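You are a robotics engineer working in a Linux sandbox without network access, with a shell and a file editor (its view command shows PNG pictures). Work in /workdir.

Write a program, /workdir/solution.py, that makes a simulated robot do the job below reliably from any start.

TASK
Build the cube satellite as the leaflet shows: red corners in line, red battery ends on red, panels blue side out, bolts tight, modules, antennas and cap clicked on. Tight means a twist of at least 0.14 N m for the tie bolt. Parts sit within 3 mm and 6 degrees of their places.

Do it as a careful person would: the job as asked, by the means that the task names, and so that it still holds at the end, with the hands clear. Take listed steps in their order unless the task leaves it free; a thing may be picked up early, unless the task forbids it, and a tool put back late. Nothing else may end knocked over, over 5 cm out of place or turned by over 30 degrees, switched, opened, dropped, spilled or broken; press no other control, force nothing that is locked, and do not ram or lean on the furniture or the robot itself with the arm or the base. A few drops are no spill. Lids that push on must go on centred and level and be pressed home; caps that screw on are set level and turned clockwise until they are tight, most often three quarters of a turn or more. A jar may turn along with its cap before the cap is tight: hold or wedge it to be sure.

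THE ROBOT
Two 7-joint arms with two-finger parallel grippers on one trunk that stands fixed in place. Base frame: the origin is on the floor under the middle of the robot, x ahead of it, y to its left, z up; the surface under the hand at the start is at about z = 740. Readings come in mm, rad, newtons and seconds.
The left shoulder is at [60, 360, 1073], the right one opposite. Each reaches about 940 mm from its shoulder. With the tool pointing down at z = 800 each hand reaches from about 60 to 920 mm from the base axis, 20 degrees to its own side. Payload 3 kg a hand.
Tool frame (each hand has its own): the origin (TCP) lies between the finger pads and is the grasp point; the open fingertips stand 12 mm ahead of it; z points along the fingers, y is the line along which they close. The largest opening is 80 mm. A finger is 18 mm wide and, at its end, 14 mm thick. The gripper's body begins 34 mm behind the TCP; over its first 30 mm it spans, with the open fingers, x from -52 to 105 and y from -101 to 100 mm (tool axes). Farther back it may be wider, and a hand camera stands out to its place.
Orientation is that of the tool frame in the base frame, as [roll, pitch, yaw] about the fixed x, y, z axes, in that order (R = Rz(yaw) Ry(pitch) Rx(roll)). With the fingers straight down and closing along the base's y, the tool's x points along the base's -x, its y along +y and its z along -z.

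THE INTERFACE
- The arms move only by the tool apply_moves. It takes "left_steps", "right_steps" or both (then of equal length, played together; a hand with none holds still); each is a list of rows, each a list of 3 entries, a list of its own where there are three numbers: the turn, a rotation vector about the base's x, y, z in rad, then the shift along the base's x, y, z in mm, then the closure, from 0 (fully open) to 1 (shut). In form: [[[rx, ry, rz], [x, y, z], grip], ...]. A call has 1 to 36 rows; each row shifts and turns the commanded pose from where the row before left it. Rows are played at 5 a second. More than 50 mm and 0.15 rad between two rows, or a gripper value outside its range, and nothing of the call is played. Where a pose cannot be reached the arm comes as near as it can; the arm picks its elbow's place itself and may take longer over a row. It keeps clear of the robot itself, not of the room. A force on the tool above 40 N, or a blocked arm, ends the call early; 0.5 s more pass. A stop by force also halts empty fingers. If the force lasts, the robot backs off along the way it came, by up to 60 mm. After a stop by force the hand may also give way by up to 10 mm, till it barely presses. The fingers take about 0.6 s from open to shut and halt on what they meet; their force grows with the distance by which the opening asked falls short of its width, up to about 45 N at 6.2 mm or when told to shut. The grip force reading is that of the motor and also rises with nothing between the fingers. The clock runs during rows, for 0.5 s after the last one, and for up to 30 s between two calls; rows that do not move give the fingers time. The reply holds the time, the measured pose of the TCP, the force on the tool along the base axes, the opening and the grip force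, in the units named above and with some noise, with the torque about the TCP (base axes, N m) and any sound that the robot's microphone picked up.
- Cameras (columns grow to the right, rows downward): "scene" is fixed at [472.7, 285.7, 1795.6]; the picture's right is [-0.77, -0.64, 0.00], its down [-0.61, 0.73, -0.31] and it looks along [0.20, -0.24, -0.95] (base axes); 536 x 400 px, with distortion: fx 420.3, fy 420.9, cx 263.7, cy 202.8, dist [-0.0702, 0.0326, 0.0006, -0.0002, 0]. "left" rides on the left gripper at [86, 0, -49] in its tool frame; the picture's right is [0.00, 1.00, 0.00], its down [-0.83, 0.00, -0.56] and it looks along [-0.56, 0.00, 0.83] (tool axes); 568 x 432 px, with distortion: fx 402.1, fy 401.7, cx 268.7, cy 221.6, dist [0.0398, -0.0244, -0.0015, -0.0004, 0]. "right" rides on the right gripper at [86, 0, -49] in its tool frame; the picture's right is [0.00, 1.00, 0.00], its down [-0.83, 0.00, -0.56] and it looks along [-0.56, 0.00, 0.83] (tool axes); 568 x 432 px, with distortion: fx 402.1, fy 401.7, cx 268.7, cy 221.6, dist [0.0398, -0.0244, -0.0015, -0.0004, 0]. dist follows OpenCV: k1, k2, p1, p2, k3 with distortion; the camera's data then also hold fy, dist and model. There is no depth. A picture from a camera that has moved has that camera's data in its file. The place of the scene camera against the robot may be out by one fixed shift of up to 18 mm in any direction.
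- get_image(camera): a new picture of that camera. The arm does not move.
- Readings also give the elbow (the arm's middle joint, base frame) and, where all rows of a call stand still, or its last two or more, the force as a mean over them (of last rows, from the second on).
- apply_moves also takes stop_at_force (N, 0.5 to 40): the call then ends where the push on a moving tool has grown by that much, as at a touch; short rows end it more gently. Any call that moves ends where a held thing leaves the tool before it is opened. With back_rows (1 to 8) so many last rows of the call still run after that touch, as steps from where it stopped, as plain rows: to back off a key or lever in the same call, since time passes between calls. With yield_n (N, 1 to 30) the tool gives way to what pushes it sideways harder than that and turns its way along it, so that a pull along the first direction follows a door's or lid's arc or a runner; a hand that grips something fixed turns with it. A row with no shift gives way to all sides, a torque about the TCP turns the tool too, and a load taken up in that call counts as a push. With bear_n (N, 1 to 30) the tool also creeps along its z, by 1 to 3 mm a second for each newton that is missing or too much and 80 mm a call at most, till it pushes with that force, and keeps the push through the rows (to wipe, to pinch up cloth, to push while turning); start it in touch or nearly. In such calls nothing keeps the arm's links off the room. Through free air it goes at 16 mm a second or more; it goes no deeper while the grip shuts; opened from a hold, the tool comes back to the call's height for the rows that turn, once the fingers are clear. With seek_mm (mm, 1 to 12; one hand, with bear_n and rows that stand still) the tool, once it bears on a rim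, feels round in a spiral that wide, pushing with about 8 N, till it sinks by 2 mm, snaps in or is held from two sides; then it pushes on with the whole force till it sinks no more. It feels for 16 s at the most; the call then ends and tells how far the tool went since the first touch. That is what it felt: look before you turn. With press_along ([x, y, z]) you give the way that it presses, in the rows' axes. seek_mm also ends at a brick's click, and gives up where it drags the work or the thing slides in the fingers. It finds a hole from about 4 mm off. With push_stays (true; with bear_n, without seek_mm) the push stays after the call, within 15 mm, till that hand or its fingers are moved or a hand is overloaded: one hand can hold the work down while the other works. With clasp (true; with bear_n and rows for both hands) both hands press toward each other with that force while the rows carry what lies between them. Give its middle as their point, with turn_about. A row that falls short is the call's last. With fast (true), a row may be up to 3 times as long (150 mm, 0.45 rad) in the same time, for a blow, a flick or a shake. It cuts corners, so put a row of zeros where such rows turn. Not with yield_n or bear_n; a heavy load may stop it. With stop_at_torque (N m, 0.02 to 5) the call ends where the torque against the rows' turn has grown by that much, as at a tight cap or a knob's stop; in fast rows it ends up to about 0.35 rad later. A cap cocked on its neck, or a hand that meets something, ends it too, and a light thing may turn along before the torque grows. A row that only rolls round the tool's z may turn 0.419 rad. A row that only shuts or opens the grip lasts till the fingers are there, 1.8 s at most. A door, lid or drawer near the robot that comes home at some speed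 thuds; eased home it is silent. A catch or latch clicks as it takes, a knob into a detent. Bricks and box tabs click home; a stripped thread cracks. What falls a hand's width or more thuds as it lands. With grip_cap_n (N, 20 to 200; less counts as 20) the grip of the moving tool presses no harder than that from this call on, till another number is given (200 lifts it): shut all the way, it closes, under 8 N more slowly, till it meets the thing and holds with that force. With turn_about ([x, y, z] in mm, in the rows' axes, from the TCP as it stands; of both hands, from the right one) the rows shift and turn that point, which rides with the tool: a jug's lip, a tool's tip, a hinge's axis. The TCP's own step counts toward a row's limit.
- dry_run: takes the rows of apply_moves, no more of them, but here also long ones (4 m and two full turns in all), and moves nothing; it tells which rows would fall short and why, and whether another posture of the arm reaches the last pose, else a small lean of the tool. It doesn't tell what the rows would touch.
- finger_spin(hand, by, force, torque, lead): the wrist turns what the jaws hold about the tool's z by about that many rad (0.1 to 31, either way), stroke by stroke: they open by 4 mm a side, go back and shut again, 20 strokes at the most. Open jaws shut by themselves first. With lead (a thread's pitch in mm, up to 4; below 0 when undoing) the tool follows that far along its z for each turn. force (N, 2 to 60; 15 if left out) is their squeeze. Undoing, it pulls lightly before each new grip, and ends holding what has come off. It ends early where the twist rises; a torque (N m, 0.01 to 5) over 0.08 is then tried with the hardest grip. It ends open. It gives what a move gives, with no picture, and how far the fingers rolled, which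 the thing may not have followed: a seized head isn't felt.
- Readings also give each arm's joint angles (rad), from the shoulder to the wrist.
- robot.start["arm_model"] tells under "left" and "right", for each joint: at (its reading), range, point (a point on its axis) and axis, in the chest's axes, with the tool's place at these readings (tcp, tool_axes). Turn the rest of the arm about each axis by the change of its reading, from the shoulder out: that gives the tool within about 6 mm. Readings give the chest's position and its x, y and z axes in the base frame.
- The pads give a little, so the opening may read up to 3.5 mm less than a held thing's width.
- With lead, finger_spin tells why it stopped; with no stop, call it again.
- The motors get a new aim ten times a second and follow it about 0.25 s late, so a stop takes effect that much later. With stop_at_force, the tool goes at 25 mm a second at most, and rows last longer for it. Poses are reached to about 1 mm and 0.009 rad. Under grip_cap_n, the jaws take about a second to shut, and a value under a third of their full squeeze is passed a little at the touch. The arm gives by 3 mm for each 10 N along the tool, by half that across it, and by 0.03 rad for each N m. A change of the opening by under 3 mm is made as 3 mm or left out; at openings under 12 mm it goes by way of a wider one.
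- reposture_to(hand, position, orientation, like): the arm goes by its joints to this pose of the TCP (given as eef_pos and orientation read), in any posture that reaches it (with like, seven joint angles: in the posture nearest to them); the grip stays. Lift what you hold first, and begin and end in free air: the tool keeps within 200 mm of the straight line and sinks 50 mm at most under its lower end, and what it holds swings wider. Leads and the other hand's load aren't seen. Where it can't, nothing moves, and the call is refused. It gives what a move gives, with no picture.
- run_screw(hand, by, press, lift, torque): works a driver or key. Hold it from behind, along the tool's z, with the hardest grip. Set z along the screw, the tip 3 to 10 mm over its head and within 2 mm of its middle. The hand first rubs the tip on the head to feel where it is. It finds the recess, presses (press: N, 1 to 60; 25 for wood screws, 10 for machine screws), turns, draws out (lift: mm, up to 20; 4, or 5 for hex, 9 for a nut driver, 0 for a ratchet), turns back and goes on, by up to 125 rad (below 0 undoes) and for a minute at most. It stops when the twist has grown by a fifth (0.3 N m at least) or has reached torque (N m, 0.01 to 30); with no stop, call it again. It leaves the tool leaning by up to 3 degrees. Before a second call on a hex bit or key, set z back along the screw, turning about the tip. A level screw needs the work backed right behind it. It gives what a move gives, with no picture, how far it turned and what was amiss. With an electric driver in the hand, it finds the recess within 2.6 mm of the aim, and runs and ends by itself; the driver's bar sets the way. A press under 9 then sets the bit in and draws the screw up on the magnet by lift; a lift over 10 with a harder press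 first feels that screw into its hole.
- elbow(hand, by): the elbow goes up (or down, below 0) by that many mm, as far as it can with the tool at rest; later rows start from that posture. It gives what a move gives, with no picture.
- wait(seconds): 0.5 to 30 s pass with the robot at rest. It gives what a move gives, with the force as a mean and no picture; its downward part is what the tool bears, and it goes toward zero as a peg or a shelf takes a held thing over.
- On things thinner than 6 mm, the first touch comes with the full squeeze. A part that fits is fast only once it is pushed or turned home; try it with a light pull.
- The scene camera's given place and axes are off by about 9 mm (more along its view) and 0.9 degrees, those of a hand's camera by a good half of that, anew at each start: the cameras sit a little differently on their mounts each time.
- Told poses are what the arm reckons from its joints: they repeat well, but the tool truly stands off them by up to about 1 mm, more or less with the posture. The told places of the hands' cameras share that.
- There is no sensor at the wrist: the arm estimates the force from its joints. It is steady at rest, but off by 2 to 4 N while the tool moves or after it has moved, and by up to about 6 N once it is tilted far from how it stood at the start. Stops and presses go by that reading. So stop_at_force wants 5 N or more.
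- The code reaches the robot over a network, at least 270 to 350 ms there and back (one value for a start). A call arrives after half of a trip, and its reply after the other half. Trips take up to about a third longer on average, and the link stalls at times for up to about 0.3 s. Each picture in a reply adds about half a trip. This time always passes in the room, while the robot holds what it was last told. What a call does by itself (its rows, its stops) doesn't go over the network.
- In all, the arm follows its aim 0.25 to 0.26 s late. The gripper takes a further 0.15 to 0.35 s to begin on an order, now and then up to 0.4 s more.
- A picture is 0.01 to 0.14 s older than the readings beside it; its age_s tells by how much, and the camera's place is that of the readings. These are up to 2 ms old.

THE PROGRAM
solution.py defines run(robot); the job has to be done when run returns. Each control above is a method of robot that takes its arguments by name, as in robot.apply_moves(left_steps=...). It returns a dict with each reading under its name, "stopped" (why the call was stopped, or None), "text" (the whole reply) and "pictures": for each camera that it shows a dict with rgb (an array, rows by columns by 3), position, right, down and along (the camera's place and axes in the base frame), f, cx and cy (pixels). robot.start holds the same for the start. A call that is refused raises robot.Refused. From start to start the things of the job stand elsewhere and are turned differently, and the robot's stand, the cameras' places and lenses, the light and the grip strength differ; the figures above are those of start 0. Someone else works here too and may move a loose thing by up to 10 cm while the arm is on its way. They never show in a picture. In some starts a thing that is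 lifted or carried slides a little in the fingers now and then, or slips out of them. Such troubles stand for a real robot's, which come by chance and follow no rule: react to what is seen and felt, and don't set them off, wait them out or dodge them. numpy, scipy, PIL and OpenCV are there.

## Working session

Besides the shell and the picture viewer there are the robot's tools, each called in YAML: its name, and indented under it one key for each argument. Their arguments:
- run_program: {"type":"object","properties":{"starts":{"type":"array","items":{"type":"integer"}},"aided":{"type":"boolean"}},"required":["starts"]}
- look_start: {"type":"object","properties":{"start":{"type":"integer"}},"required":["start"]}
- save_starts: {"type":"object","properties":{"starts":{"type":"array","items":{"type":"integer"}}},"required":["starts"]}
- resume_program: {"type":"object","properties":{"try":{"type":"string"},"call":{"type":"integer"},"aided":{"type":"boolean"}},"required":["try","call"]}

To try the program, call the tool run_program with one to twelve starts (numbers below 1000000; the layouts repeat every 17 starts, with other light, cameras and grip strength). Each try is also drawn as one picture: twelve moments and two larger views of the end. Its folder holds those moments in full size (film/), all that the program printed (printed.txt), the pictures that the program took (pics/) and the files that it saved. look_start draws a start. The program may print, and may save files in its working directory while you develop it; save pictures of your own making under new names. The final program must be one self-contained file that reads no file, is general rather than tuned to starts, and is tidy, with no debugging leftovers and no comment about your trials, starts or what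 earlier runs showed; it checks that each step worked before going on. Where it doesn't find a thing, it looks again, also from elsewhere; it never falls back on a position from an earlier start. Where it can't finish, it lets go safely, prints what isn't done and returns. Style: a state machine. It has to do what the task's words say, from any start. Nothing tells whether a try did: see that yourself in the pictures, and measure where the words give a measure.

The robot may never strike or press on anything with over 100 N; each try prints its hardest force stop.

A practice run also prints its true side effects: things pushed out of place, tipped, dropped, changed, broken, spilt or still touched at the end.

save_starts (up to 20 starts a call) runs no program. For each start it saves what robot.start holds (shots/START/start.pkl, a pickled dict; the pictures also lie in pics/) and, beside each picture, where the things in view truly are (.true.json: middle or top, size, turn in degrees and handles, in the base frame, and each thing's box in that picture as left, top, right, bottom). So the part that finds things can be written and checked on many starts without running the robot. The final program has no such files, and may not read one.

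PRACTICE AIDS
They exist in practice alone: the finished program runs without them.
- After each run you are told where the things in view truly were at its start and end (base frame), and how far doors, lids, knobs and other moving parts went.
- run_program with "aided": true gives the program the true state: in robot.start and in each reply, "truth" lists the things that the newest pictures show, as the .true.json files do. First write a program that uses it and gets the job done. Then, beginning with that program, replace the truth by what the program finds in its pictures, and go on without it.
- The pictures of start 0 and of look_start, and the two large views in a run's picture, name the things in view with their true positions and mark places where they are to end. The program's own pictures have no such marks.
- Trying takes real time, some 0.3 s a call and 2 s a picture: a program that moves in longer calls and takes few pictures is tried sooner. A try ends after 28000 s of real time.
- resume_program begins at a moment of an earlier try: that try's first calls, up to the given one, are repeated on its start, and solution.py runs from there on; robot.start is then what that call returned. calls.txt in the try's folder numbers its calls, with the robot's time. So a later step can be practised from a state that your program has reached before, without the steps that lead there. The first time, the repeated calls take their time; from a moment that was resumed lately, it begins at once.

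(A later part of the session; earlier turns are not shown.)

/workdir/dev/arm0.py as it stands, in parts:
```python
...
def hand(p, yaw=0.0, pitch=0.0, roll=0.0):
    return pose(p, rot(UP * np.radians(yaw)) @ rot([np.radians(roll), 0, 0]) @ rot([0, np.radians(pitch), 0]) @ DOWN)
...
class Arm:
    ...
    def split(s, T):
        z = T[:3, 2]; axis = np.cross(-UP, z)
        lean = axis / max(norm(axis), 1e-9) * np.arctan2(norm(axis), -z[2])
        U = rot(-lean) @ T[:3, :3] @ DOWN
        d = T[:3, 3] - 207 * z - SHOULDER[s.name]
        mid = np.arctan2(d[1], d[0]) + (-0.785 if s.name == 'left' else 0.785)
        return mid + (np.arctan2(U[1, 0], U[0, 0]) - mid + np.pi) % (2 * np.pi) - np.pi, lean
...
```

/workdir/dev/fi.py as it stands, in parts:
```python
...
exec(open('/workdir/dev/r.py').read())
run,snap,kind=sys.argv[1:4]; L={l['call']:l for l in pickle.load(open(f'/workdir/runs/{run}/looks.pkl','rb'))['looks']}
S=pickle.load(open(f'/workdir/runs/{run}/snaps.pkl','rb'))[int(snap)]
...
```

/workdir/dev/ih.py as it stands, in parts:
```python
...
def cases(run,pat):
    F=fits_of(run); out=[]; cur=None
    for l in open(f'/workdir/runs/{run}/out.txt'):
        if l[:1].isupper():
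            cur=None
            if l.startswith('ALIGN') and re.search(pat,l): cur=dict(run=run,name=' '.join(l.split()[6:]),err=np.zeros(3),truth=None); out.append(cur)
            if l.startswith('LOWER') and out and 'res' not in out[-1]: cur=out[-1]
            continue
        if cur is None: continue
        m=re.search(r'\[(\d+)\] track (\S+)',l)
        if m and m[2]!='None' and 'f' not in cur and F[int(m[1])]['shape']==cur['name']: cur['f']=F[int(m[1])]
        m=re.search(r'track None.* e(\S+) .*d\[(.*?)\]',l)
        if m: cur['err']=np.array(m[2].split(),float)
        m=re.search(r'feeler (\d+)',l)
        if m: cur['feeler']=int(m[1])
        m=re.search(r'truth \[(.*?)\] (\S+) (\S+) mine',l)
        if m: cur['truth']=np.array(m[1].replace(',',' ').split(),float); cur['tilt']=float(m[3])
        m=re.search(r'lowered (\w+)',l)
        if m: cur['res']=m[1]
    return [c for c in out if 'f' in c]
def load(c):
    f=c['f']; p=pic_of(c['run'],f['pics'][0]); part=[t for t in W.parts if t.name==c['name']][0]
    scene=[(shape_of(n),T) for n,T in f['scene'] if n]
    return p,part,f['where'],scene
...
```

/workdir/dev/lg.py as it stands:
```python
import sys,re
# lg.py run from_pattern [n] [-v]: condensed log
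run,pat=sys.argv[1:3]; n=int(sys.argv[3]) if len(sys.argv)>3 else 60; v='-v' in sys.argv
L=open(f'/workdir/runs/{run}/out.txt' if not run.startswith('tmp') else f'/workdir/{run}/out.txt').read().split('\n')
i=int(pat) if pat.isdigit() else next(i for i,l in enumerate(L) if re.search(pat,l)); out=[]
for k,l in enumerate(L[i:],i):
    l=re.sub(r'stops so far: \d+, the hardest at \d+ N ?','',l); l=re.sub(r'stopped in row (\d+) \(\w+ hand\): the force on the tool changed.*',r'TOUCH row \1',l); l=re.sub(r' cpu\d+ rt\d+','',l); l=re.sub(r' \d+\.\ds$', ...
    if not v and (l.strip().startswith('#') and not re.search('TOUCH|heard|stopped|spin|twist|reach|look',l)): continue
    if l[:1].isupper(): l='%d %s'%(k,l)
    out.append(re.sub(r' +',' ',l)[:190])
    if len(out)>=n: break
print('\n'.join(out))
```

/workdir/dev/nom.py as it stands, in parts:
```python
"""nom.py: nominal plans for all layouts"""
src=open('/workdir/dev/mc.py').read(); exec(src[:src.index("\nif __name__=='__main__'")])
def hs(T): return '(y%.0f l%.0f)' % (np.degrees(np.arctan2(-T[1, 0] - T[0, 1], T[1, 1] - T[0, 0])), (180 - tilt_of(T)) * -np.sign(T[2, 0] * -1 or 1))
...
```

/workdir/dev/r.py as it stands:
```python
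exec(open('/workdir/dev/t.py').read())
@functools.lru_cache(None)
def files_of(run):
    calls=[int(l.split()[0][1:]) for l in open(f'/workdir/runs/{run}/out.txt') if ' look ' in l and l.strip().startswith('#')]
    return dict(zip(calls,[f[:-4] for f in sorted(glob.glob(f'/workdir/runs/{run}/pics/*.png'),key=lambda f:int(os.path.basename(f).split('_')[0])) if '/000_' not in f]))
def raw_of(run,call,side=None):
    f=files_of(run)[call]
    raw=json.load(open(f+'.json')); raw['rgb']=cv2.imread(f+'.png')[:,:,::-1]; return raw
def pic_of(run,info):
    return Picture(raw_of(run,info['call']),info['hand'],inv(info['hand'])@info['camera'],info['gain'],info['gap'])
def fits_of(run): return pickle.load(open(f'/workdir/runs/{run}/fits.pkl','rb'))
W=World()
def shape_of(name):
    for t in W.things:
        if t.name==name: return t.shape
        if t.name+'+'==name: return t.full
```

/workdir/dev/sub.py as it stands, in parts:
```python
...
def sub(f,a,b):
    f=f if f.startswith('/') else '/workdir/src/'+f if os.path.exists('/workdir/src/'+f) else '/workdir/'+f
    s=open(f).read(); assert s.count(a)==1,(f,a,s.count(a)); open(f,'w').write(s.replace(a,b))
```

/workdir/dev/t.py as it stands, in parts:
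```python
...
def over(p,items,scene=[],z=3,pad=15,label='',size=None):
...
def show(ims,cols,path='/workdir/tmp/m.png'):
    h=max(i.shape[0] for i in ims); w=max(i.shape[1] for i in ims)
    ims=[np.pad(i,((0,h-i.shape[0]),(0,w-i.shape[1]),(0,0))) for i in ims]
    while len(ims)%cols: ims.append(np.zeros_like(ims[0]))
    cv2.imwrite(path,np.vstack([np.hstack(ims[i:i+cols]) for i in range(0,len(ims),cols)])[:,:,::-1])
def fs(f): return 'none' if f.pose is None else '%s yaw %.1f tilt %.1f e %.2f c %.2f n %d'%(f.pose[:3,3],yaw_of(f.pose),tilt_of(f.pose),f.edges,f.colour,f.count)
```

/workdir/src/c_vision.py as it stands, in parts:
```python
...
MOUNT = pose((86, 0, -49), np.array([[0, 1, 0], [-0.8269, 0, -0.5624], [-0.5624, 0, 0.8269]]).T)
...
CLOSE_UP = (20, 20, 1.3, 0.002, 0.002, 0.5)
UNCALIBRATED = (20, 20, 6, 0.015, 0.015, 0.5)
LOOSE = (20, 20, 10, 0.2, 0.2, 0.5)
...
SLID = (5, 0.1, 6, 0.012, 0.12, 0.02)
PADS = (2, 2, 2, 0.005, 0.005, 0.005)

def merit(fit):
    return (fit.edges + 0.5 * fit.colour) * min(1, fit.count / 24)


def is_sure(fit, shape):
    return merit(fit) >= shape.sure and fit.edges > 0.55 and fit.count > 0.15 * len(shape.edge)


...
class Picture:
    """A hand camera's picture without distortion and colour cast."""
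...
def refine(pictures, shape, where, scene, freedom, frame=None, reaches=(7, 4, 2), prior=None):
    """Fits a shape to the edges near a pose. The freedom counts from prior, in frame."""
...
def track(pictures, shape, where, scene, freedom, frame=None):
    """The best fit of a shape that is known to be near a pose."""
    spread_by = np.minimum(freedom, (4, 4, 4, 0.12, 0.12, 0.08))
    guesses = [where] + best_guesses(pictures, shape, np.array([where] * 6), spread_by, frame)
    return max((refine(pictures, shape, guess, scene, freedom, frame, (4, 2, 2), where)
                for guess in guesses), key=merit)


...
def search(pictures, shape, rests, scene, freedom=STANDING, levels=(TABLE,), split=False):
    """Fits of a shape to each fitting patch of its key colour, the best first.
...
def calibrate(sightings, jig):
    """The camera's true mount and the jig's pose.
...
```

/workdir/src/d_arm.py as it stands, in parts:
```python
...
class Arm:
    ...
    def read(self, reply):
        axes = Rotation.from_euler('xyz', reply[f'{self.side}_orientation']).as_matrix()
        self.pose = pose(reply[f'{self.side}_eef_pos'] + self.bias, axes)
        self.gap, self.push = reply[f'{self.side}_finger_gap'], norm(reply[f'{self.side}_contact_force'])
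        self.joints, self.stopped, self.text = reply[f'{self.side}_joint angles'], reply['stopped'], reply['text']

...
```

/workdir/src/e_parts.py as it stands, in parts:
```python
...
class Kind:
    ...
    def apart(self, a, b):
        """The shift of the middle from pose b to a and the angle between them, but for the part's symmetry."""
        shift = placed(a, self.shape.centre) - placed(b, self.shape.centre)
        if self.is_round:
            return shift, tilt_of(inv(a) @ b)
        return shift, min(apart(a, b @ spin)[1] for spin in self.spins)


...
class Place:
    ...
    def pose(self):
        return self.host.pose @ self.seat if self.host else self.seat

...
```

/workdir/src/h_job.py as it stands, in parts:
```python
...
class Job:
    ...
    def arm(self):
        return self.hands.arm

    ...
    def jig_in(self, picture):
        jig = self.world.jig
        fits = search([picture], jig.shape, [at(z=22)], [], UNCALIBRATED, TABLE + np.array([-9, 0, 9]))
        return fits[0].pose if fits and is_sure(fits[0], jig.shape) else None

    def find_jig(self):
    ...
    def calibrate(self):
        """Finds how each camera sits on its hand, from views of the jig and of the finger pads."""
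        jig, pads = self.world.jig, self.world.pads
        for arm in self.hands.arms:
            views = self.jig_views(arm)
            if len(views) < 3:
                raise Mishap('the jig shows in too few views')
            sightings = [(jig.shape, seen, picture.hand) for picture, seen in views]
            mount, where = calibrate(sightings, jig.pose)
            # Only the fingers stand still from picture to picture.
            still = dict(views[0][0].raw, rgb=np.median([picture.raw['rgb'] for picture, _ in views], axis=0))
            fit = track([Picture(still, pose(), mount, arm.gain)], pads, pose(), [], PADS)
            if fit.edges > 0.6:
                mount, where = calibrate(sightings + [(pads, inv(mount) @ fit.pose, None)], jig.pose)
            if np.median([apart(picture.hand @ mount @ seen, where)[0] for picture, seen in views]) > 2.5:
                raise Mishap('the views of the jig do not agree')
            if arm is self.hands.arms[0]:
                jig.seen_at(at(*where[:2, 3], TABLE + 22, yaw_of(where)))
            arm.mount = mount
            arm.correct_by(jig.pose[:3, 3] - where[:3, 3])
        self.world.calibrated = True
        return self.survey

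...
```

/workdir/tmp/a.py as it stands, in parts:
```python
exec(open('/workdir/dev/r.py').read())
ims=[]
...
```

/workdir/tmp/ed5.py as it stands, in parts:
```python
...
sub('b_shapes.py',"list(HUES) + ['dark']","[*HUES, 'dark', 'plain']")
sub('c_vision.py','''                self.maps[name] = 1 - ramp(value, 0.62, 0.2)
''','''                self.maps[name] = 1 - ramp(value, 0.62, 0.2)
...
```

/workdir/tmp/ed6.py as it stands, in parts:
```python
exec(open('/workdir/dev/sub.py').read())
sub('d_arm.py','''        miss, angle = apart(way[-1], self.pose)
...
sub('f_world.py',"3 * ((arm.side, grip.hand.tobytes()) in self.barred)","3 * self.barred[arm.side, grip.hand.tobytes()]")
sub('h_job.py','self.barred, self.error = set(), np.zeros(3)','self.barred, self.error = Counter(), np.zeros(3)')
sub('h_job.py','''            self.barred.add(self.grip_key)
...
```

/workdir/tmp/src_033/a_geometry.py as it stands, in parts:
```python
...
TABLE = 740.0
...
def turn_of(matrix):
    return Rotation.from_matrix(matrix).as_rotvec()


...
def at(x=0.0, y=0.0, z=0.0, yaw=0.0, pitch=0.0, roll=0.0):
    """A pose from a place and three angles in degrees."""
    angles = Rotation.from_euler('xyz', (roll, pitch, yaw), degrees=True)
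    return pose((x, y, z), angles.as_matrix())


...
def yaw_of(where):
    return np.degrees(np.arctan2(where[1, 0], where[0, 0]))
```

```bash
cd /workdir; grep -h "mount left\|mount right\|track None (-\?[0-9]\.[0-9] " runs/03[356]_start*/out.txt | grep -v "^ *\[[0-9][0-9][0-9]" | sed 's/ [0-9.]*s$//; s/jig (//; s/ t0.0)//; s/track None//; s/ d\[.*//' | paste - - - - | sed 's/  */ /g; s/mount //g' | cut -c1-250; grep -n "self.pads" -B1 -A6 src/b_shapes.py
```

```text
 [14] (-0.2 -0.3 -0.5 y-0.1 t0.1) e0.80 c0.99 n171	 [27] (0.4 -0.3 -0.2 y0.0 t0.1) e0.80 c0.99 n188	 left [-0.59 -0.43 0.26] [10.16 7.79 -2.44] 769.9 99.5 762.0 y-0.1 bias [0. 0. 0.02]	 right [-10.33 -0.32 4.26] [ 0.7 6.05 -0.59] 769.9 99.5 762.0 y-0
 [14] (-0.5 -0.0 -0.4 y-0.0 t0.1) e0.74 c0.98 n131	 [26] (0.3 -0.7 -0.7 y0.0 t0.2) e0.84 c0.99 n210	 left [-0.55 6.26 2.58] [ 5.61 -4.25 4.11] 770.2 99.3 762.0 y-0.1 bias [ 0. 0. -0.15]	 right [ 7.07 -2.36 -4.83] [12.62 -8.32 -0.33] 770.2 99.3 762.0 
 [13] (0.3 0.8 0.2 y-0.1 t0.3) e0.85 c0.99 n210	 [26] (-0.2 -1.5 -0.4 y0.1 t0.2) e0.86 c0.99 n190	 left [ 0.59 -2.41 -0.76] [-0.65 4.02 -7.48] 770.0 100.1 762.0 y0.1 bias [ 0. 0. -0.07]	 right [ 0.81 6.31 -0.44] [ 2.26 1.64 -0.26] 770.0 100.1 762.0 y
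 [14] (-0.4 -0.1 -0.1 y-0.2 t0.1) e0.75 c0.98 n174	 [27] (0.0 -0.3 -0.1 y-0.0 t0.1) e0.85 c0.99 n210	 left [-4.23 -0.33 2.55] [ 8.33 3.58 -11.54] 770.6 100.3 762.0 y0.4 bias [ 0. 0. -0.32]	 right [ 7.54 2.32 -5.17] [-3.63 -1.04 -7.56] 770.6 100.3 762
 [13] (-0.1 0.1 -0.3 y0.0 t0.1) e0.78 c0.95 n196	 [25] (0.6 0.3 -1.4 y0.1 t0.1) e0.86 c0.98 n210	 left [-8.12 1.56 1.58] [-10.04 -0.66 3.26] 770.0 99.9 762.0 y-0.1 bias [ 0. 0. -0.01]	 right [-1.33 -1.54 -2.54] [-3.4 -6.61 0.55] 770.0 99.9 762.0 y-0.
 [14] (-0.9 -0.0 -1.2 y-0.1 t0.1) e0.81 c0.99 n210	 [26] (0.1 0.5 -1.1 y0.1 t0.1) e0.77 c0.98 n116	 left [ 2.93 0.54 -5.11] [1.87 8.32 0.17] 771.1 100.6 762.0 y-0.0 bias [0. 0. 0.06]	 right [-3. -2.77 6.69] [ 6.19 4.16 12.69] 771.1 100.6 762.0 y-0.0 
 [13] (-0.2 0.3 -0.6 y0.0 e0.75 c0.98 n108	 [25] (0.9 -0.8 -0.5 y-0.1 t0.1) e0.78 c0.98 n110	 left [-3.81 2.69 7.02] [ 5.24 5.21 -7.96] 770.3 100.1 762.0 y0.1 bias [0. 0. 0.09]	 right [ 1.41 -6.94 5.4 ] [ 2.97 2.23 -0.46] 770.3 100.1 762.0 y0.1 bias 
 [14] (-0.1 -0.1 -0.6 y0.0 t0.1) e0.81 c0.94 n152	 [26] (0.2 -0.2 -0.9 y-0.1 t0.1) e0.84 c0.99 n210	 left [-1.3 0.89 1.31] [ 5.46 14.85 -3.45] 770.2 100.0 762.0 y-0.1 bias [0. 0. 0.21]	 right [-2.45 -3.74 -1.2 ] [ 3.13 1.49 -3.55] 770.2 100.0 762.0 y
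 [13] (-0.3 0.2 -0.2 y0.0 e0.74 c0.99 n137	 [26] (-0.3 -1.4 0.4 y-0.0 t0.1) e0.86 c0.99 n210	 left [ 2.59 -8.2 2. ] [-1.24 -4.75 -1.03] 770.2 99.8 762.0 y0.1 bias [ 0. 0. -0.]	 right [ 3.1 3.17 -2.63] [ 4.55 -3.66 7.47] 770.2 99.8 762.0 y0.1 bias [-0
 [13] (0.5 -0.1 -1.0 y0.0 t0.1) e0.85 c0.99 n198	 [25] (1.0 -1.3 -0.2 y-0.0 t0.2) e0.77 c0.99 n200	 left [-2.44 1.86 1.59] [-2.4 8.32 -6.9 ] 769.8 99.3 762.0 y0.1 bias [0. 0. 0.61]	 right [-9.55 -3.69 4.57] [-1.81 8.16 2.99] 769.8 99.3 762.0 y0.1 bia
 [13] (-1.1 0.6 -0.9 y0.0 t0.1) e0.79 c0.99 n210	 [26] (-0.1 -0.9 -0.9 y0.0 t0.1) e0.85 c0.99 n210	 left [-2.54 -4.59 -1.84] [ 2.82 11.28 -1.57] 770.5 99.6 762.0 y0.1 bias [ 0. 0. -0.06]	 right [-0.1 3.43 -0.78] [-4.42 -7.27 0.77] 770.5 99.6 762.0 y0
 [13] (-0.9 -0.6 0.2 y-0.1 t0.1) e0.70 c0.99 n145	 [26] (-0.1 0.8 0.3 y0.1 t0.2) e0.81 c1.00 n140	 left [ 6.67 1.33 -1.09] [-1.87 -2.93 -4.81] 771.0 99.7 762.0 y0.1 bias [ 0. 0. -0.29]	 right [ 3.98 -5.06 1.12] [-1.82 -2.95 1.71] 771.0 99.7 762.0 y0.
 [14] (1.0 -0.7 -0.9 y0.3 t0.4) e0.79 c0.99 n158	 [26] (-0.5 -1.3 -0.7 y-0.2 t0.1) e0.87 c0.99 n210	 left [-1.16 -1.35 1.8 ] [ 3.18 -4.81 -10.54] 769.4 100.0 762.0 y-0.1 bias [0. 0. 1.45]	 right [ 4.74 4.91 -5.64] [ 3.86 -2.2 -0.18] 769.4 100.0 762.0
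 [13] (0.1 -0.2 -0.5 y0.0 e0.83 c0.99 n140	 [26] (0.7 -0.7 -0.5 y-0.1 t0.1) e0.79 c0.97 n210	 left [ 0.31 -0.93 1.54] [13.59 4.06 -2.88] 770.3 99.9 762.0 y0.1 bias [0. 0. 0.31]	 right [ 2.2 2. -10.07] [ 0.94 -5.87 3.47] 770.3 99.9 762.0 y0.1 bias [0.
 [13] (-0.2 0.5 -0.5 y-0.1 t0.2) e0.82 c0.98 n210	 [24] (0.3 -1.1 -0.9 y-0.1 t0.1) e0.84 c0.99 n210	 left [ 3.6 2.57 -3.89] [-0.14 3.29 -2.4 ] 770.1 100.1 762.0 y0.0 bias [0. 0. 0.06]	 right [-2.16 0.46 -0.51] [-6.12 -0.9 -5.48] 770.1 100.1 762.0 y0.
 [14] (-0.2 0.6 -0.8 y0.1 t0.1) e0.84 c0.99 n210	 [26] (0.6 -1.0 -0.5 y0.0 t0.1) e0.84 c0.99 n153	 left [-2.66 -1.03 0.39] [2.79 6.18 3.88] 769.8 99.7 762.0 y-0.1 bias [0. 0. 0.15]	 right [ 2.78 -1.13 -1.27] [11.28 -8.61 -7.43] 769.8 99.7 762.0 y-0.1
 [14] (-0.7 1.2 -0.2 y-0.0 t0.1) e0.78 c0.99 n158	 [25] (0.2 -1.4 -0.2 y-0.1 e0.80 c0.99 n135	 left [-2.74 3.71 1.83] [ 8. 3.17 -10.31] 769.9 98.1 762.0 y0.2 bias [ 0. 0. -0.08]	 right [-0.94 -4.67 3.67] [ 4.05 9.16 -0.37] 769.9 98.1 762.0 y0.2 bias 
 [13] (-0.2 0.2 -0.6 y0.1 t0.1) e0.86 c0.99 n210	 [24] (0.6 -0.4 -0.9 y-0.1 t0.1) e0.81 c0.98 n210	 left [-0.12 -1.13 -0.05] [3.7 2. 0.04] 769.3 99.8 762.0 y-0.0 bias [0. 0. 0.12]	 right [ 2.24 -2.56 -6.64] [ 5.02 6.54 -2.62] 769.3 99.8 762.0 y-0.0 b
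 [14] (-0.5 -0.4 -0.8 y0.1 t0.2) e0.77 c0.98 n139	 [27] (-0.3 -0.5 -0.1 y-0.0 t0.1) e0.81 c0.99 n210	 left [-4.6 1.69 4.77] [-0.55 -1.8 -7.89] 769.7 99.3 762.0 y-0.1 bias [0. 0. 0.17]	 right [ 0.2 -2.36 -1.24] [2.1 5.17 3.21] 769.7 99.3 762.0 y-0.1 b
 [13] (-0.5 0.2 -0.7 y0.1 e0.80 c0.98 n196	 [25] (0.7 -0.0 -0.3 y0.1 t0.2) e0.76 c0.98 n145	 left [-3.64 4.8 -1.41] [ 4.94 -5.72 -4.39] 769.9 99.7 762.0 y-0.0 bias [0. 0. 0.01]	 right [-2.9 0.75 3.82] [-2.57 4.7 0.41] 769.9 99.7 762.0 y-0.0 bias [-0.
 [13] (0.1 0.7 -0.5 y-0.0 t0.1) e0.83 c0.99 n150	 [26] (0.4 0.0 -0.5 y0.0 t0.1) e0.83 c0.99 n210	 left [-2.05 -2.6 2.97] [ 0.67 12.44 8.45] 770.0 99.8 762.0 y0.2 bias [0. 0. 0.23]	 right [-1.13 0.06 -0.37] [ 1.45 -2.26 -2.9 ] 770.0 99.8 762.0 y0.2 bi
 [13] (-0.3 0.4 -0.6 y0.0 e0.81 c0.99 n129	 [25] (0.2 0.1 -0.6 y-0.1 e0.86 c0.99 n210	 left [-1.06 -2.12 5. ] [-1.07 11.37 2.97] 770.2 99.9 762.0 y0.2 bias [0. 0. 0.13]	 right [ 8.44 -0.78 -8.09] [-0.66 6.52 2. ] 770.2 99.9 762.0 y0.2 bias [ 0.11 -0.
 [13] (-0.4 0.5 -0.1 y-0.0 t0.1) e0.75 c0.98 n210	 [25] (0.1 0.2 -0.2 y0.0 t0.1) e0.84 c0.99 n210	 left [-7.88 -1.93 0.15] [ 7.58 -5.69 -6.8 ] 770.1 100.0 762.0 y-0.1 bias [ 0. 0. -0.07]	 right [-0.79 -4.55 -3.59] [-0.76 1.12 -4.38] 770.1 100.0 762.0
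 [14] (0.4 -1.0 0.3 y-0.1 t0.1) e0.78 c0.90 n210	 [26] (0.3 0.4 -0.5 y-0.0 t0.1) e0.82 c0.99 n157	 left [ 1.34 -1.96 -1.11] [-1.44 -1.28 -0.18] 769.5 99.2 762.0 y0.2 bias [ 0. 0. -0.09]	 right [ 2.34 1.64 -0.63] [4.14 0.75 1.27] 769.5 99.2 762.0 y0.2
 [13] (-0.3 0.7 -0.7 y0.2 t0.2) e0.81 c0.99 n119	 [25] (0.6 -0.6 -0.3 y-0.1 t0.1) e0.83 c0.99 n210	 left [-2.51 3.18 5.72] [ 0.98 4.41 -1.51] 770.1 100.2 762.0 y0.1 bias [0. 0. 0.19]	 right [-2.87 -5.36 0.47] [ 6.37 0.64 -8.93] 770.1 100.2 762.0 y0.1
 [13] (-3.2 -1.5 0.9 y0.1 t0.1) e0.65 c0.98 n95	 [25] (0.7 -0.6 -0.5 y0.2 t0.3) e0.85 c0.99 n210	 left [-1.38 4.5 9.2 ] [-15.11 -5.42 -0.08] 769.5 99.3 762.0 y-0.5 bias [ 0. 0. -1.69]	 right [ 2.06 0.84 -8.53] [ 4.15 7.84 -3.79] 769.5 99.3 762.0 y-0.
 [13] (0.2 0.2 -0.4 y0.1 t0.1) e0.79 c0.98 n80	 [25] (-0.2 -0.5 -0.2 y-0.1 e0.75 c0.99 n151	 left [-1.17 1.12 9.46] [ 8.48 -4.25 0.51] 769.6 99.8 762.0 y-0.0 bias [0. 0. 0.19]	 right [ 4.06 2.17 -1.26] [ 7.69 3.68 -0.79] 769.6 99.8 762.0 y-0.0 bias [
 [13] (0.3 0.3 -0.8 y0.0 t0.1) e0.83 c0.99 n198	 [25] (0.1 -0.4 -1.0 y-0.1 t0.1) e0.83 c0.99 n149	 left [ 5.11 7.84 -4.85] [16.16 6.18 -0.16] 769.8 99.5 762.0 y-0.0 bias [0. 0. 0.19]	 right [ 0.02 -4.88 1.25] [ 4.38 9.4 -14.5 ] 769.8 99.5 762.0 y-0.0
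 [13] (-0.4 0.5 0.1 y0.1 t0.2) e0.77 c0.99 n210	 [24] (0.3 -0.3 -0.0 y0.0 t0.1) e0.82 c0.99 n148	 left [ 2.48 2.19 -2.16] [ 1.27 -5.95 3.85] 769.3 98.1 762.0 y-0.2 bias [ 0. 0. -0.19]	 right [1.12 2.36 0.74] [ 5.79 -8.25 -11.06] 769.3 98.1 762.0 y-0.
 [13] (-0.9 -0.1 -0.9 y-0.2 t0.2) e0.70 c0.98 n210	 [25] (0.3 -0.4 -0.7 y-0.2 t0.2) e0.78 c0.99 n154	 left [-2.47 0.02 -6.73] [ 2.41 13.13 3.73] 771.2 98.8 762.0 y0.1 bias [0. 0. 0.07]	 right [0.3 1.97 0.85] [ 2.97 -2.44 4.13] 771.2 98.8 762.0 y0.1 b
 [13] (-0.6 -0.3 0.0 y-0.1 t0.2) e0.83 c0.99 n210	 [25] (0.1 0.3 -0.5 y0.0 t0.1) e0.85 c0.99 n210	 left [ 7.17 4.33 -8.22] [-3.88 6.76 0.14] 770.3 99.8 762.0 y0.0 bias [ 0. 0. -0.19]	 right [ 3.82 -0.72 -3.64] [-5.81 0.65 -2.54] 770.3 99.8 762.0 y0.0
 [13] (0.2 -0.4 -1.1 y0.0 t0.1) e0.80 c0.99 n210	 [26] (-0.4 -1.3 0.0 y0.0 t0.1) e0.74 c0.98 n105	 left [-4.06 -2.12 -4.02] [-7.65 -4.04 -6.42] 769.6 101.1 762.0 y0.1 bias [0. 0. 0.54]	 right [-3.53 -5.52 8.83] [-1.65 -7.03 -5.09] 769.6 101.1 762.0 y
 [13] (0.0 0.3 -0.6 y0.0 t0.1) e0.80 c0.95 n210	 [26] (0.9 -0.9 -1.0 y0.1 t0.2) e0.83 c0.99 n210	 left [-2.5 -2.27 -4.84] [-1.93 0.99 5.75] 769.3 99.6 762.0 y-0.1 bias [0. 0. 0.26]	 right [-3.48 -4.39 1.66] [-11.61 -2.56 -1.07] 769.3 99.6 762.0 y-0.1
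 [14] (0.1 0.2 -0.4 y-0.0 t0.1) e0.80 c0.99 n192	 [27] (-0.8 2.6 -0.9 y0.1 t0.1) e0.77 c0.99 n119	 left [-7.39 0.84 2.2 ] [ 1.97 6.15 -8.63] 770.2 100.1 762.0 y0.0 bias [0. 0. 0.15]	 right [-3.22 -0.26 5.98] [11.18 2.63 -2.83] 770.2 100.1 762.0 y0.0 
 [13] (0.0 0.1 -0.1 y0.1 t0.1) e0.84 c0.99 n210	 [25] (0.2 -0.3 -0.7 y-0.1 t0.1) e0.83 c0.99 n149	 left [ 1.11 -2.72 -1.66] [12.43 4.37 -2.1 ] 770.0 99.4 762.0 y-0.1 bias [0. 0. 0.02]	 right [-2.16 2.46 2.34] [ 3.46 -4.6 -4.03] 770.0 99.4 762.0 y-0.1
 [13] (-0.1 0.4 -0.6 y0.0 t0.1) e0.85 c0.99 n169	 [26] (0.7 0.7 -1.5 y0.1 t0.1) e0.85 c0.99 n205	 left [-5.48 -3.7 3.37] [7.89 3.87 2.13] 769.9 100.2 762.0 y0.1 bias [0. 0. 0.13]	 right [-4.18 3.4 -5.63] [ 9. 9.33 -7.34] 769.9 100.2 762.0 y0.1 bias [
234-        self.jig.marks = [(50 * a, 50 * b, 0) for a, b in CORNERS]
235:        self.pads = Shape([box((8.5, 8.75), (40 * side, 49.35 * side), (-5.5, 9.7), 'dark') for side in (1, -1)], 0.7)
236:        self.pads.marks = [(8.75, 49.35 * side, 9.7) for side in (1, -1)]
237-        self.yellow = battery_deck()
238-        self.green, self.blue = socket_deck('green'), socket_deck('blue')
239-        self.top = Shape(
240-            plate(6) + [rod(0, 0, 11.8, (6, 20.8), 'dark')]
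241-            + [rod(x, 0, 3, (6, 13.3), 'yellow') for x in (PEG, -PEG)]
242-            + [rod(8, y, 2.45, coat(6), 'dark') for y in (39, -39)], 3, 'red', 500, [(-34, 35, 6)])
```

```bash
cd /workdir; cat > dev/cal.py <<'E'
"""cal.py RUN [side]: calibration offline"""
exec(open('/workdir/dev/r.py').read())
def views_of(run,side):
    L=[l for l in pickle.load(open(f'/workdir/runs/{run}/looks.pkl','rb'))['looks']]
    lines=open(f'/workdir/runs/{run}/out.txt').read().split('SURVEY')[0].split('CALIBRATE')[1]
    calls=[int(l.split()[0][1:]) for l in lines.split('\n') if ' look '+side[0] in l]
    jig=W.jig; views=[]
    for l in L:
        if l['call'] in calls:
            p=pic_of(run,l)
            fits=search([p],jig.shape,[at(z=22)],[],UNCALIBRATED,TABLE+np.array([-9,0,9]))
            if fits and is_sure(fits[0],jig.shape): views.append((p,inv(p.camera)@refine([p],jig.shape,fits[0].pose,[],LOOSE).pose,l['gain']))
    return views
def rep(mount,where,views): 
    d=inv(MOUNT)@mount; print('  mount',(mount[:3,3]-MOUNT[:3,3]),turn_of(d[:3,:3])*1000,'jig',where[:3,3],'%.2f'%yaw_of(where),[round(apart(p.hand@mount@s,where)[0],1) for p,s,_ in views])
if __name__=='__main__':
  ims=[]
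  for run,side in zip(sys.argv[1::2],sys.argv[2::2]):
    views=views_of(run,side); J=at(770,100,762); print(run,len(views))
    S=[(W.jig.shape,s,p.hand) for p,s,_ in views]
    mount,where=calibrate(S,J); rep(mount,where,views)
    still=dict(views[0][0].raw,rgb=np.median([p.raw['rgb'] for p,_,_ in views],axis=0))
    for it in range(3):
        P=Picture(still,pose(),mount,views[0][2])
        fit=track([P],W.pads,pose(),[],PADS); print('  pads',fs(fit))
        if it!=1: ims.append(over(P,[(W.pads,fit.pose)],[],z=1,pad=600))
        mount,where=calibrate(S+[(W.pads,inv(mount)@fit.pose,None)],J); rep(mount,where,views)
  show(ims,2)
E
python3 dev/cal.py 036_start41 left 036_start49 right
```

```text
036_start41 6
  mount [-5.24  2.05  8.79] [ 0.98  3.72 -1.48] jig [769.62  99.2  762.09] -0.17 [np.float64(1.2), np.float64(0.6), np.float64(0.3), np.float64(1.4), np.float64(0.4), np.float64(0.5)]
  pads [-3.2  -1.45  0.9 ] yaw 0.1 tilt 0.1 e 0.65 c 0.98 n 95
  mount [-1.38  4.5   9.2 ] [-15.1   -5.41  -0.09] jig [769.52  99.3  763.69] -0.46 [np.float64(1.9), np.float64(1.3), np.float64(0.6), np.float64(0.4), np.float64(0.3), np.float64(0.9)]
  pads [ 2.75  1.81 -1.79] yaw -0.0 tilt 0.0 e 0.66 c 0.98 n 94
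  mount [-4.65  1.15 10.1 ] [-3.41  7.09 -4.92] jig [769.59  99.21 761.88] 0.09 [np.float64(0.7), np.float64(0.4), np.float64(0.8), np.float64(2.0), np.float64(0.9), np.float64(0.4)]
  pads [ 0.08 -0.07 -0.07] yaw 0.0 tilt 0.0 e 0.68 c 0.98 n 95
  mount [-4.74  1.29 10.13] [-3.14  6.58 -4.73] jig [769.59  99.2  761.84] 0.07 [np.float64(0.7), np.float64(0.4), np.float64(0.9), np.float64(2.1), np.float64(0.9), np.float64(0.4)]
036_start49 6
  mount [-4.5   4.1   4.36] [ 20.35 -10.85   3.59] jig [768.61  99.19 761.95] -0.76 [np.float64(442.5), np.float64(0.3), np.float64(2.1), np.float64(2.1), np.float64(1.9), np.float64(1.2)]
  pads [-0.79  2.62 -0.94] yaw 0.1 tilt 0.1 e 0.77 c 0.99 n 119
  mount [-3.22 -0.26  5.98] [11.18  2.63 -2.83] jig [769.72  98.75 761.92] -0.05 [np.float64(443.9), np.float64(0.5), np.float64(1.1), np.float64(1.6), np.float64(1.5), np.float64(0.6)]
  pads [ 0.04 -0.09 -0.03] yaw 0.0 tilt 0.0 e 0.82 c 0.99 n 119
  mount [-3.27 -0.12  6.  ] [11.36  2.21 -2.82] jig [769.69  98.78 761.9 ] -0.07 [np.float64(443.9), np.float64(0.6), np.float64(1.1), np.float64(1.7), np.float64(1.5), np.float64(0.6)]
  pads [-0.01  0.01  0.  ] yaw 0.0 tilt 0.0 e 0.81 c 0.99 n 119
  mount [-3.27 -0.13  6.  ] [11.36  2.24 -2.86] jig [769.69  98.78 761.9 ] -0.06 [np.float64(443.9), np.float64(0.6), np.float64(1.1), np.float64(1.7), np.float64(1.5), np.float64(0.6)]
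```

View /workdir/tmp/m.png

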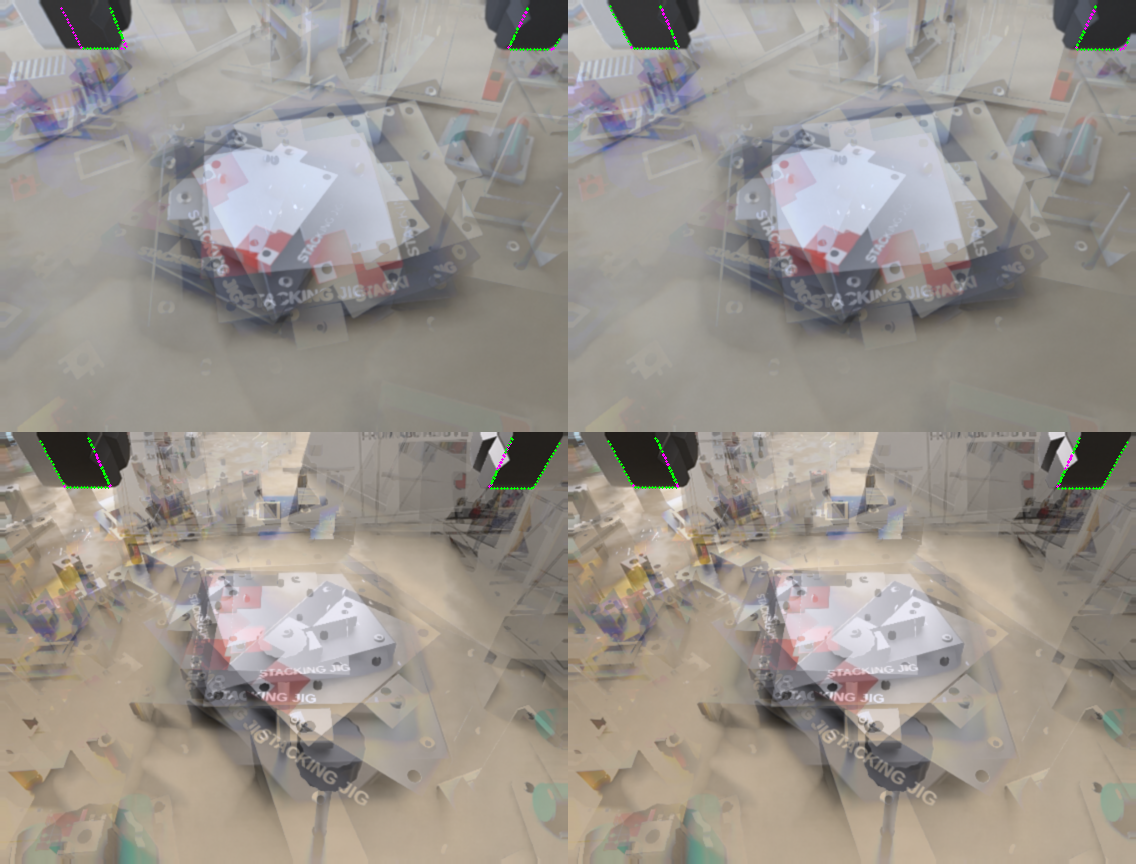

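```bash
cd /workdir; python3 dev/lg.py 036_start49 0 40 | grep -v "^ #" | sed -n '8,22p' | cut -c1-120; cat > tmp/a.py <<'E'
import sys; A=sys.argv[1:]; __name__='x'
exec(open('/workdir/dev/cal.py').read())
for run,side in zip(A[::2],A[1::2]):
    views=[v for v in views_of(run,side) if norm((v[0].camera@v[1])[:3,3]-(770,100,762))<30]; J=at(770,100,762); print(run,len(views))
    S=[(W.jig.shape,s,p.hand) for p,s,_ in views]
    mount0,where=calibrate(S,J); rep(mount0,where,[])
    still=dict(views[0][0].raw,rgb=np.median([p.raw['rgb'] for p,_,_ in views],axis=0))
    for fr in (2,1):
        P=Picture(still,pose(),mount0,views[0][2])
        fit=track([P],W.pads,pose(),[],(fr,fr,fr,.005,.005,.005)); print('  pads',fr,fs(fit))
        mount,where=calibrate(S+[(W.pads,inv(mount0)@fit.pose,None)],J); rep(mount,where,[])
E
(python3 tmp/a.py 036_start41 left 036_start49 right 035_start113 left > tmp/o1.txt &  python3 tmp/a.py 033_start110 left 036_start47 left 036_start42 left > tmp/o2.txt; wait); cat tmp/o1.txt tmp/o2.txt
```

```text
 [3] search jig (996.2 82.3 762.8 y-85.8 t1.6) e0.48 c0.38 n386
 [4] search jig (763.6 98.2 764.0 y-0.5 t0.5) e0.85 c0.74 n407
 [4] search jig (991.8 68.4 758.9 y3.9 t0.9) e0.65 c0.27 n175
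 [6] search jig (763.1 99.5 764.6 y-0.8 t0.7) e0.94 c0.73 n363
 [8] search jig (764.7 104.9 762.8 y-0.7 t0.2) e0.92 c0.64 n447
 [8] search jig (984.8 136.6 767.8 y93.3 t0.1) e0.55 c0.36 n250
 [10] search jig (769.2 107.4 766.2 y-0.6 t0.5) e0.96 c0.73 n356
 [12] search jig (764.2 104.7 763.1 y-0.5 t0.3) e0.92 c0.69 n454
 [12] search jig (983.8 137.6 767.5 y93.9 t0.4) e0.54 c0.36 n228
 [14] track None (0.1 0.2 -0.4 y-0.0 t0.1) e0.80 c0.99 n192 d[ 0.1 0.2 -0.4]
 [15] search jig (651.5 523.3 773.6 y-175.5 t1.0) e0.74 c0.64 n86
 [15] search jig (770.1 97.8 768.2 y-0.2 t0.8) e0.71 c0.37 n389
 [17] search jig (769.1 97.6 769.0 y-0.2 t1.0) e0.86 c0.29 n448
 [17] search jig (986.0 161.2 775.3 y93.0 t0.5) e0.51 c0.12 n188
 [19] search jig (767.2 96.7 769.4 y-0.4 t0.2) e0.86 c0.70 n386
036_start41 6
  mount [-5.24  2.05  8.79] [ 0.98  3.72 -1.48] jig [769.62  99.2  762.09] -0.17 []
  pads 2 [-3.2  -1.45  0.9 ] yaw 0.1 tilt 0.1 e 0.65 c 0.98 n 95
  mount [-1.38  4.5   9.2 ] [-15.1   -5.41  -0.09] jig [769.52  99.3  763.69] -0.46 []
  pads 1 [-0.36  0.31 -1.  ] yaw 0.0 tilt 0.1 e 0.67 c 0.98 n 95
  mount [-4.65  1.28 10.09] [-3.36  6.62 -4.46] jig [769.59  99.21 761.88] 0.05 []
036_start49 5
  mount [-3.16 -1.46  6.25] [ 8.45  7.87 -4.04] jig [770.15  99.04 761.97] 0.16 []
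  pads 2 [-0.04 -0.72  0.03] yaw 0.0 tilt 0.1 e 0.81 c 0.99 n 120
  mount [-3.14 -0.37  6.18] [ 8.94  4.25 -3.84] jig [769.92  99.1  761.94] 0.04 []
  pads 1 [-0.03 -0.71  0.02] yaw 0.0 tilt 0.1 e 0.82 c 0.99 n 120
  mount [-3.15 -0.37  6.18] [ 8.94  4.28 -3.88] jig [769.92  99.1  761.94] 0.05 []
035_start113 6
  mount [ 0.14 -1.72  1.3 ] [-2.05 -3.71 -2.76] jig [769.31 100.02 761.76] -0.53 []
  pads 2 [ 1.04 -0.66 -0.92] yaw 0.3 tilt 0.4 e 0.78 c 0.99 n 158
  mount [-1.16 -1.35  1.8 ] [  3.18  -4.81 -10.54] jig [769.45 100.04 760.55] -0.09 []
  pads 1 [ 1.05 -0.72 -0.44] yaw 0.0 tilt 0.0 e 0.75 c 0.96 n 169
  mount [-1.14 -0.41  1.32] [ 3.04 -8.45 -1.46] jig [769.36 100.05 761.2 ] -0.66 []
033_start110 6
  mount [-1.93  1.85  0.66] [-3.08  8.23 -5.74] jig [769.81  99.31 761.99] 0.06 []
  pads 2 [ 0.52 -0.08 -1.03] yaw 0.0 tilt 0.1 e 0.85 c 0.99 n 198
  mount [-2.44  1.86  1.59] [-2.39  8.32 -6.89] jig [769.83  99.29 761.39] 0.13 []
  pads 1 [ 0.52 -0.09 -0.81] yaw -0.0 tilt 0.1 e 0.76 c 0.97 n 198
  mount [-2.47  2.21  1.36] [-2.13  7.04 -3.39] jig [769.83  99.28 761.6 ] -0.09 []
036_start47 6
  mount [-4.   -2.72 -5.24] [-6.03 -2.11 -5.32] jig [769.52 101.04 761.95] 0.05 []
  pads 2 [ 0.19 -0.45 -1.14] yaw 0.0 tilt 0.1 e 0.79 c 0.99 n 210
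  mount [-4.05 -2.11 -4.02] [-7.66 -4.07 -6.34] jig [769.58 101.06 761.46] 0.07 []
  pads 1 [ 0.21 -0.44 -0.79] yaw -0.0 tilt 0.1 e 0.75 c 0.95 n 210
  mount [-4.11 -1.9  -4.42] [-6.92 -4.89 -4.13] jig [769.55 101.04 761.66] -0.07 []
036_start42 6
  mount [-0.98  1.57  9.13] [ 8.35 -5.82  2.87] jig [769.6   99.78 761.98] -0.20 []
  pads 2 [ 0.2   0.16 -0.35] yaw 0.1 tilt 0.1 e 0.79 c 0.98 n 80
  mount [-1.17  1.12  9.46] [ 8.47 -4.24  0.5 ] jig [769.62  99.77 761.81] -0.04 []
  pads 1 [ 0.19  0.16 -0.35] yaw 0.1 tilt 0.1 e 0.80 c 0.98 n 80
  mount [-1.16  1.12  9.46] [ 8.45 -4.25  0.5 ] jig [769.62  99.77 761.81] -0.04 []
```

```bash
cd /workdir; cat > tmp/e.py <<'E'
exec(open('/workdir/dev/sub.py').read())
sub('h_job.py','''        jig = self.world.jig
        fits = search([picture], jig.shape, [at(z=22)], [], UNCALIBRATED, TABLE + np.array([-9, 0, 9]))
        return fits[0].pose if fits and is_sure(fits[0], jig.shape) else None
''','''        """The jig's pose where much of it shows, near where it was seen before; else None."""
        jig = self.world.jig
        for fit in search([picture], jig.shape, [at(z=22)], [], UNCALIBRATED, TABLE + np.array([-9, 0, 9])):
            if is_sure(fit, jig.shape) and fit.count > 180 and (jig.pose is None or apart(fit.pose, jig.pose)[0] < 40):
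                return fit.pose
        return None
''')
sub('h_job.py','''            if len(views) < 3:
''','''            if len(views) < 3:
                jig.pose = None
''')
sub('h_job.py','''            fit = track([Picture(still, pose(), mount, arm.gain)], pads, pose(), [], PADS)
''','''            fits = [track([Picture(still, pose(), mount, arm.gain)], pads, pose(), [], freedom) for freedom in PADS]
            fit = max(fits, key=lambda fit: merit(fit) - 0.03 * norm(fit.pose[:3, 3]))
''')
sub('c_vision.py','''PADS = (2, 2, 2, 0.005, 0.005, 0.005)''','''PADS = (2, 2, 2, 0.005, 0.005, 0.005), (1, 1, 1, 0.005, 0.005, 0.005)''')
E
python3 tmp/e.py; grep -h -A2 "^FIND_JIG" runs/03[356]*/out.txt | grep "search jig" | awk '{print $(NF-1)}' | sort | uniq -c | tr '\n' ' '; python3 dev/lg.py 036_start44 'FORCED DROP' 400 | grep -n "FORCED\|MISHAP\|plan\|rests\|truth\|^[0-9]* [A-Z]" | grep -v "CHOOSE\|ACCEPT\|RECOVER" | sed -n '1,200p' | awk '/bolt/{f=1} f' | head -70 | cut -c1-180
```

```text
      1 n363       9 n407       2 n413       7 n416       2 n418       1 n420       1 n424       2 n435       2 n444       1 n448       3 n454       5 n456 224: plan bolt (728.3 -51.3 744.1 y-0.1 t0.0) left cost 0.4 w 19.4 pick (728.4 -51.1 855.4 y60 l6) put (812.1 140.7 888.3 y-135 l6) to (812.4 141.0 757.0 y-0.2 t0.0) FINAL
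225:959 APPROACH t966 tries 0 bolt
229: truth [730.0, -50.0, 800.0] -90.0 1 mine [729.5 -51. 800.1]
230:965 PICK t971 tries 0 bolt
232:971 BRING t978 tries 0 bolt
233:974 CARRY t987 tries 0 bolt
234:976 ALIGN t990 tries 0 bolt
240: truth [814.0, 143.0, 918.0] 75.0 0 mine [812.5 141.4 917.2]
241:984 LOWER t992 tries 0 bolt
243:989 RELEASE t1002 tries 0 bolt
244:993 CHECK t1007 tries 0.5 bolt
248: rests (812.8 141.6 761.9 y164.8 t0.0) vs seat [0.4 0.7 4.9] 0.0 fast False
249: truth [813.0, 143.0, 817.0] 75.0 0 mine [812.8 141.6 817.9]
255: plan bolt (728.2 -95.3 744.0 y-0.1 t0.0) left cost 0.9 w 19.4 pick (727.5 -95.0 856.1 y150 l12) put (811.5 55.1 889.1 y165 l12) to (812.2 55.0 757.0 y-0.2 t0.0) FINAL
256:1005 APPROACH t1007 tries 0 bolt
260: truth [730.0, -94.0, 800.0] -90.0 1 mine [728.6 -95.8 800. ]
261:1011 PICK t1012 tries 0 bolt
263:1017 BRING t1020 tries 0 bolt
265: FORCED DROP (653.8 -95.8 763.4 y-0.0 t0.5)
266: !! MISHAP Slip forced
270:1026 LOCATE t1026 tries 1 bolt
279: rests (701.2 34.2 730.3 y-122.3 t22.0) vs seat [-130.8 -27.5 -30.8] 22.0 fast False
280: truth [730.0, -138.0, 800.0] -90.0 1 mine [681.4 27.4 782.2]
283: plan bolt (701.2 34.2 730.3 y-122.3 t22.0) left cost 0.3 w 19.4 pick (662.2 20.7 834.5 y11 l-10) put (726.9 55.2 889.1 y-0 l12) to (726.2 55.2 757.0 y-0.2 t0.0) FINAL
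284:1043 APPROACH t1042 tries 1 bolt
287: !! MISHAP Mishap the bolt is not where it was
288: truth [730.0, -138.0, 800.0] -90.0 1 mine [681.4 27.4 782.2]
292:1053 LOCATE t1063 tries 2 bolt
326: rests (731.3 169.7 755.9 y-22.3 t76.0) vs seat [-15.5 64.3 -43.5] 76.0 fast False
327: truth [813.0, 143.0, 817.0] 75.0 0 mine [710.6 119.5 769.5]
330:1098 MAKE_ROOM t1123 tries 2 bolt
331: plan bolt (728.1 -139.3 744.0 y-0.1 t0.0) left cost 1.3 w 19.4 pick (727.2 -138.8 856.6 y150 l18) put (811.2 54.4 889.6 y-150 l18) to (812.2 55.0 757.0 y-0.2 t0.0) FINAL
332:1100 APPROACH t1123 tries 2 bolt
336: truth [730.0, -138.0, 800.0] -90.0 1 mine [ 728.4 -139.6 800.1]
337:1106 PICK t1144 tries 2 bolt
339:1112 BRING t1152 tries 2 bolt
340:1115 CARRY t1157 tries 2 bolt
341:1117 ALIGN t1160 tries 2 bolt
347: truth [813.0, 56.0, 917.0] -29.0 0 mine [812.3 54.7 917. ]
348:1125 LOWER t1162 tries 2 bolt
350:1130 RELEASE t1172 tries 2 bolt
351:1134 CHECK t1177 tries 2.5 bolt
355: rests (812.5 55.2 762.0 y59.8 t0.0) vs seat [0.4 0.3 5. ] 0.0 fast False
356: truth [813.0, 57.0, 817.0] -29.0 0 mine [812.5 55.2 818. ]
362:1145 MAKE_ROOM t1177 tries 0 bolt
363: plan bolt (728.0 -183.3 744.0 y-0.1 t0.0) right cost 0.7 w 19.4 pick (728.4 -183.4 855.4 y-0 l6) put (725.8 55.4 888.3 y150 l6) to (726.2 55.2 757.0 y-0.2 t0.0) FINAL
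364:1147 APPROACH t1177 tries 0 bolt
368: truth [730.0, -182.0, 800.0] -90.0 1 mine [ 729.1 -182.7 800.2]
369:1154 PICK t1190 tries 0 bolt
371:1160 BRING t1197 tries 0 bolt
372:1163 CARRY t1205 tries 0 bolt
373:1165 ALIGN t1208 tries 0 bolt
379: truth [728.0, 57.0, 917.0] 60.0 0 mine [727.1 55.4 917.6]
380:1173 LOWER t1209 tries 0 bolt
382:1178 RELEASE t1220 tries 0 bolt
383:1182 CHECK t1224 tries 0.5 bolt
387: rests (725.6 55.4 759.6 y149.8 t0.0) vs seat [-0.6 0.2 2.6] 0.0 fast False
388: truth [727.0, 57.0, 817.0] 60.0 0 mine [725.5 55.4 815.6]
394:1193 MAKE_ROOM t1224 tries 0 bolt
395:1194 DRAG t1224 tries 0 bolt
397:1200 LOCATE t1246 tries 1 bolt
```

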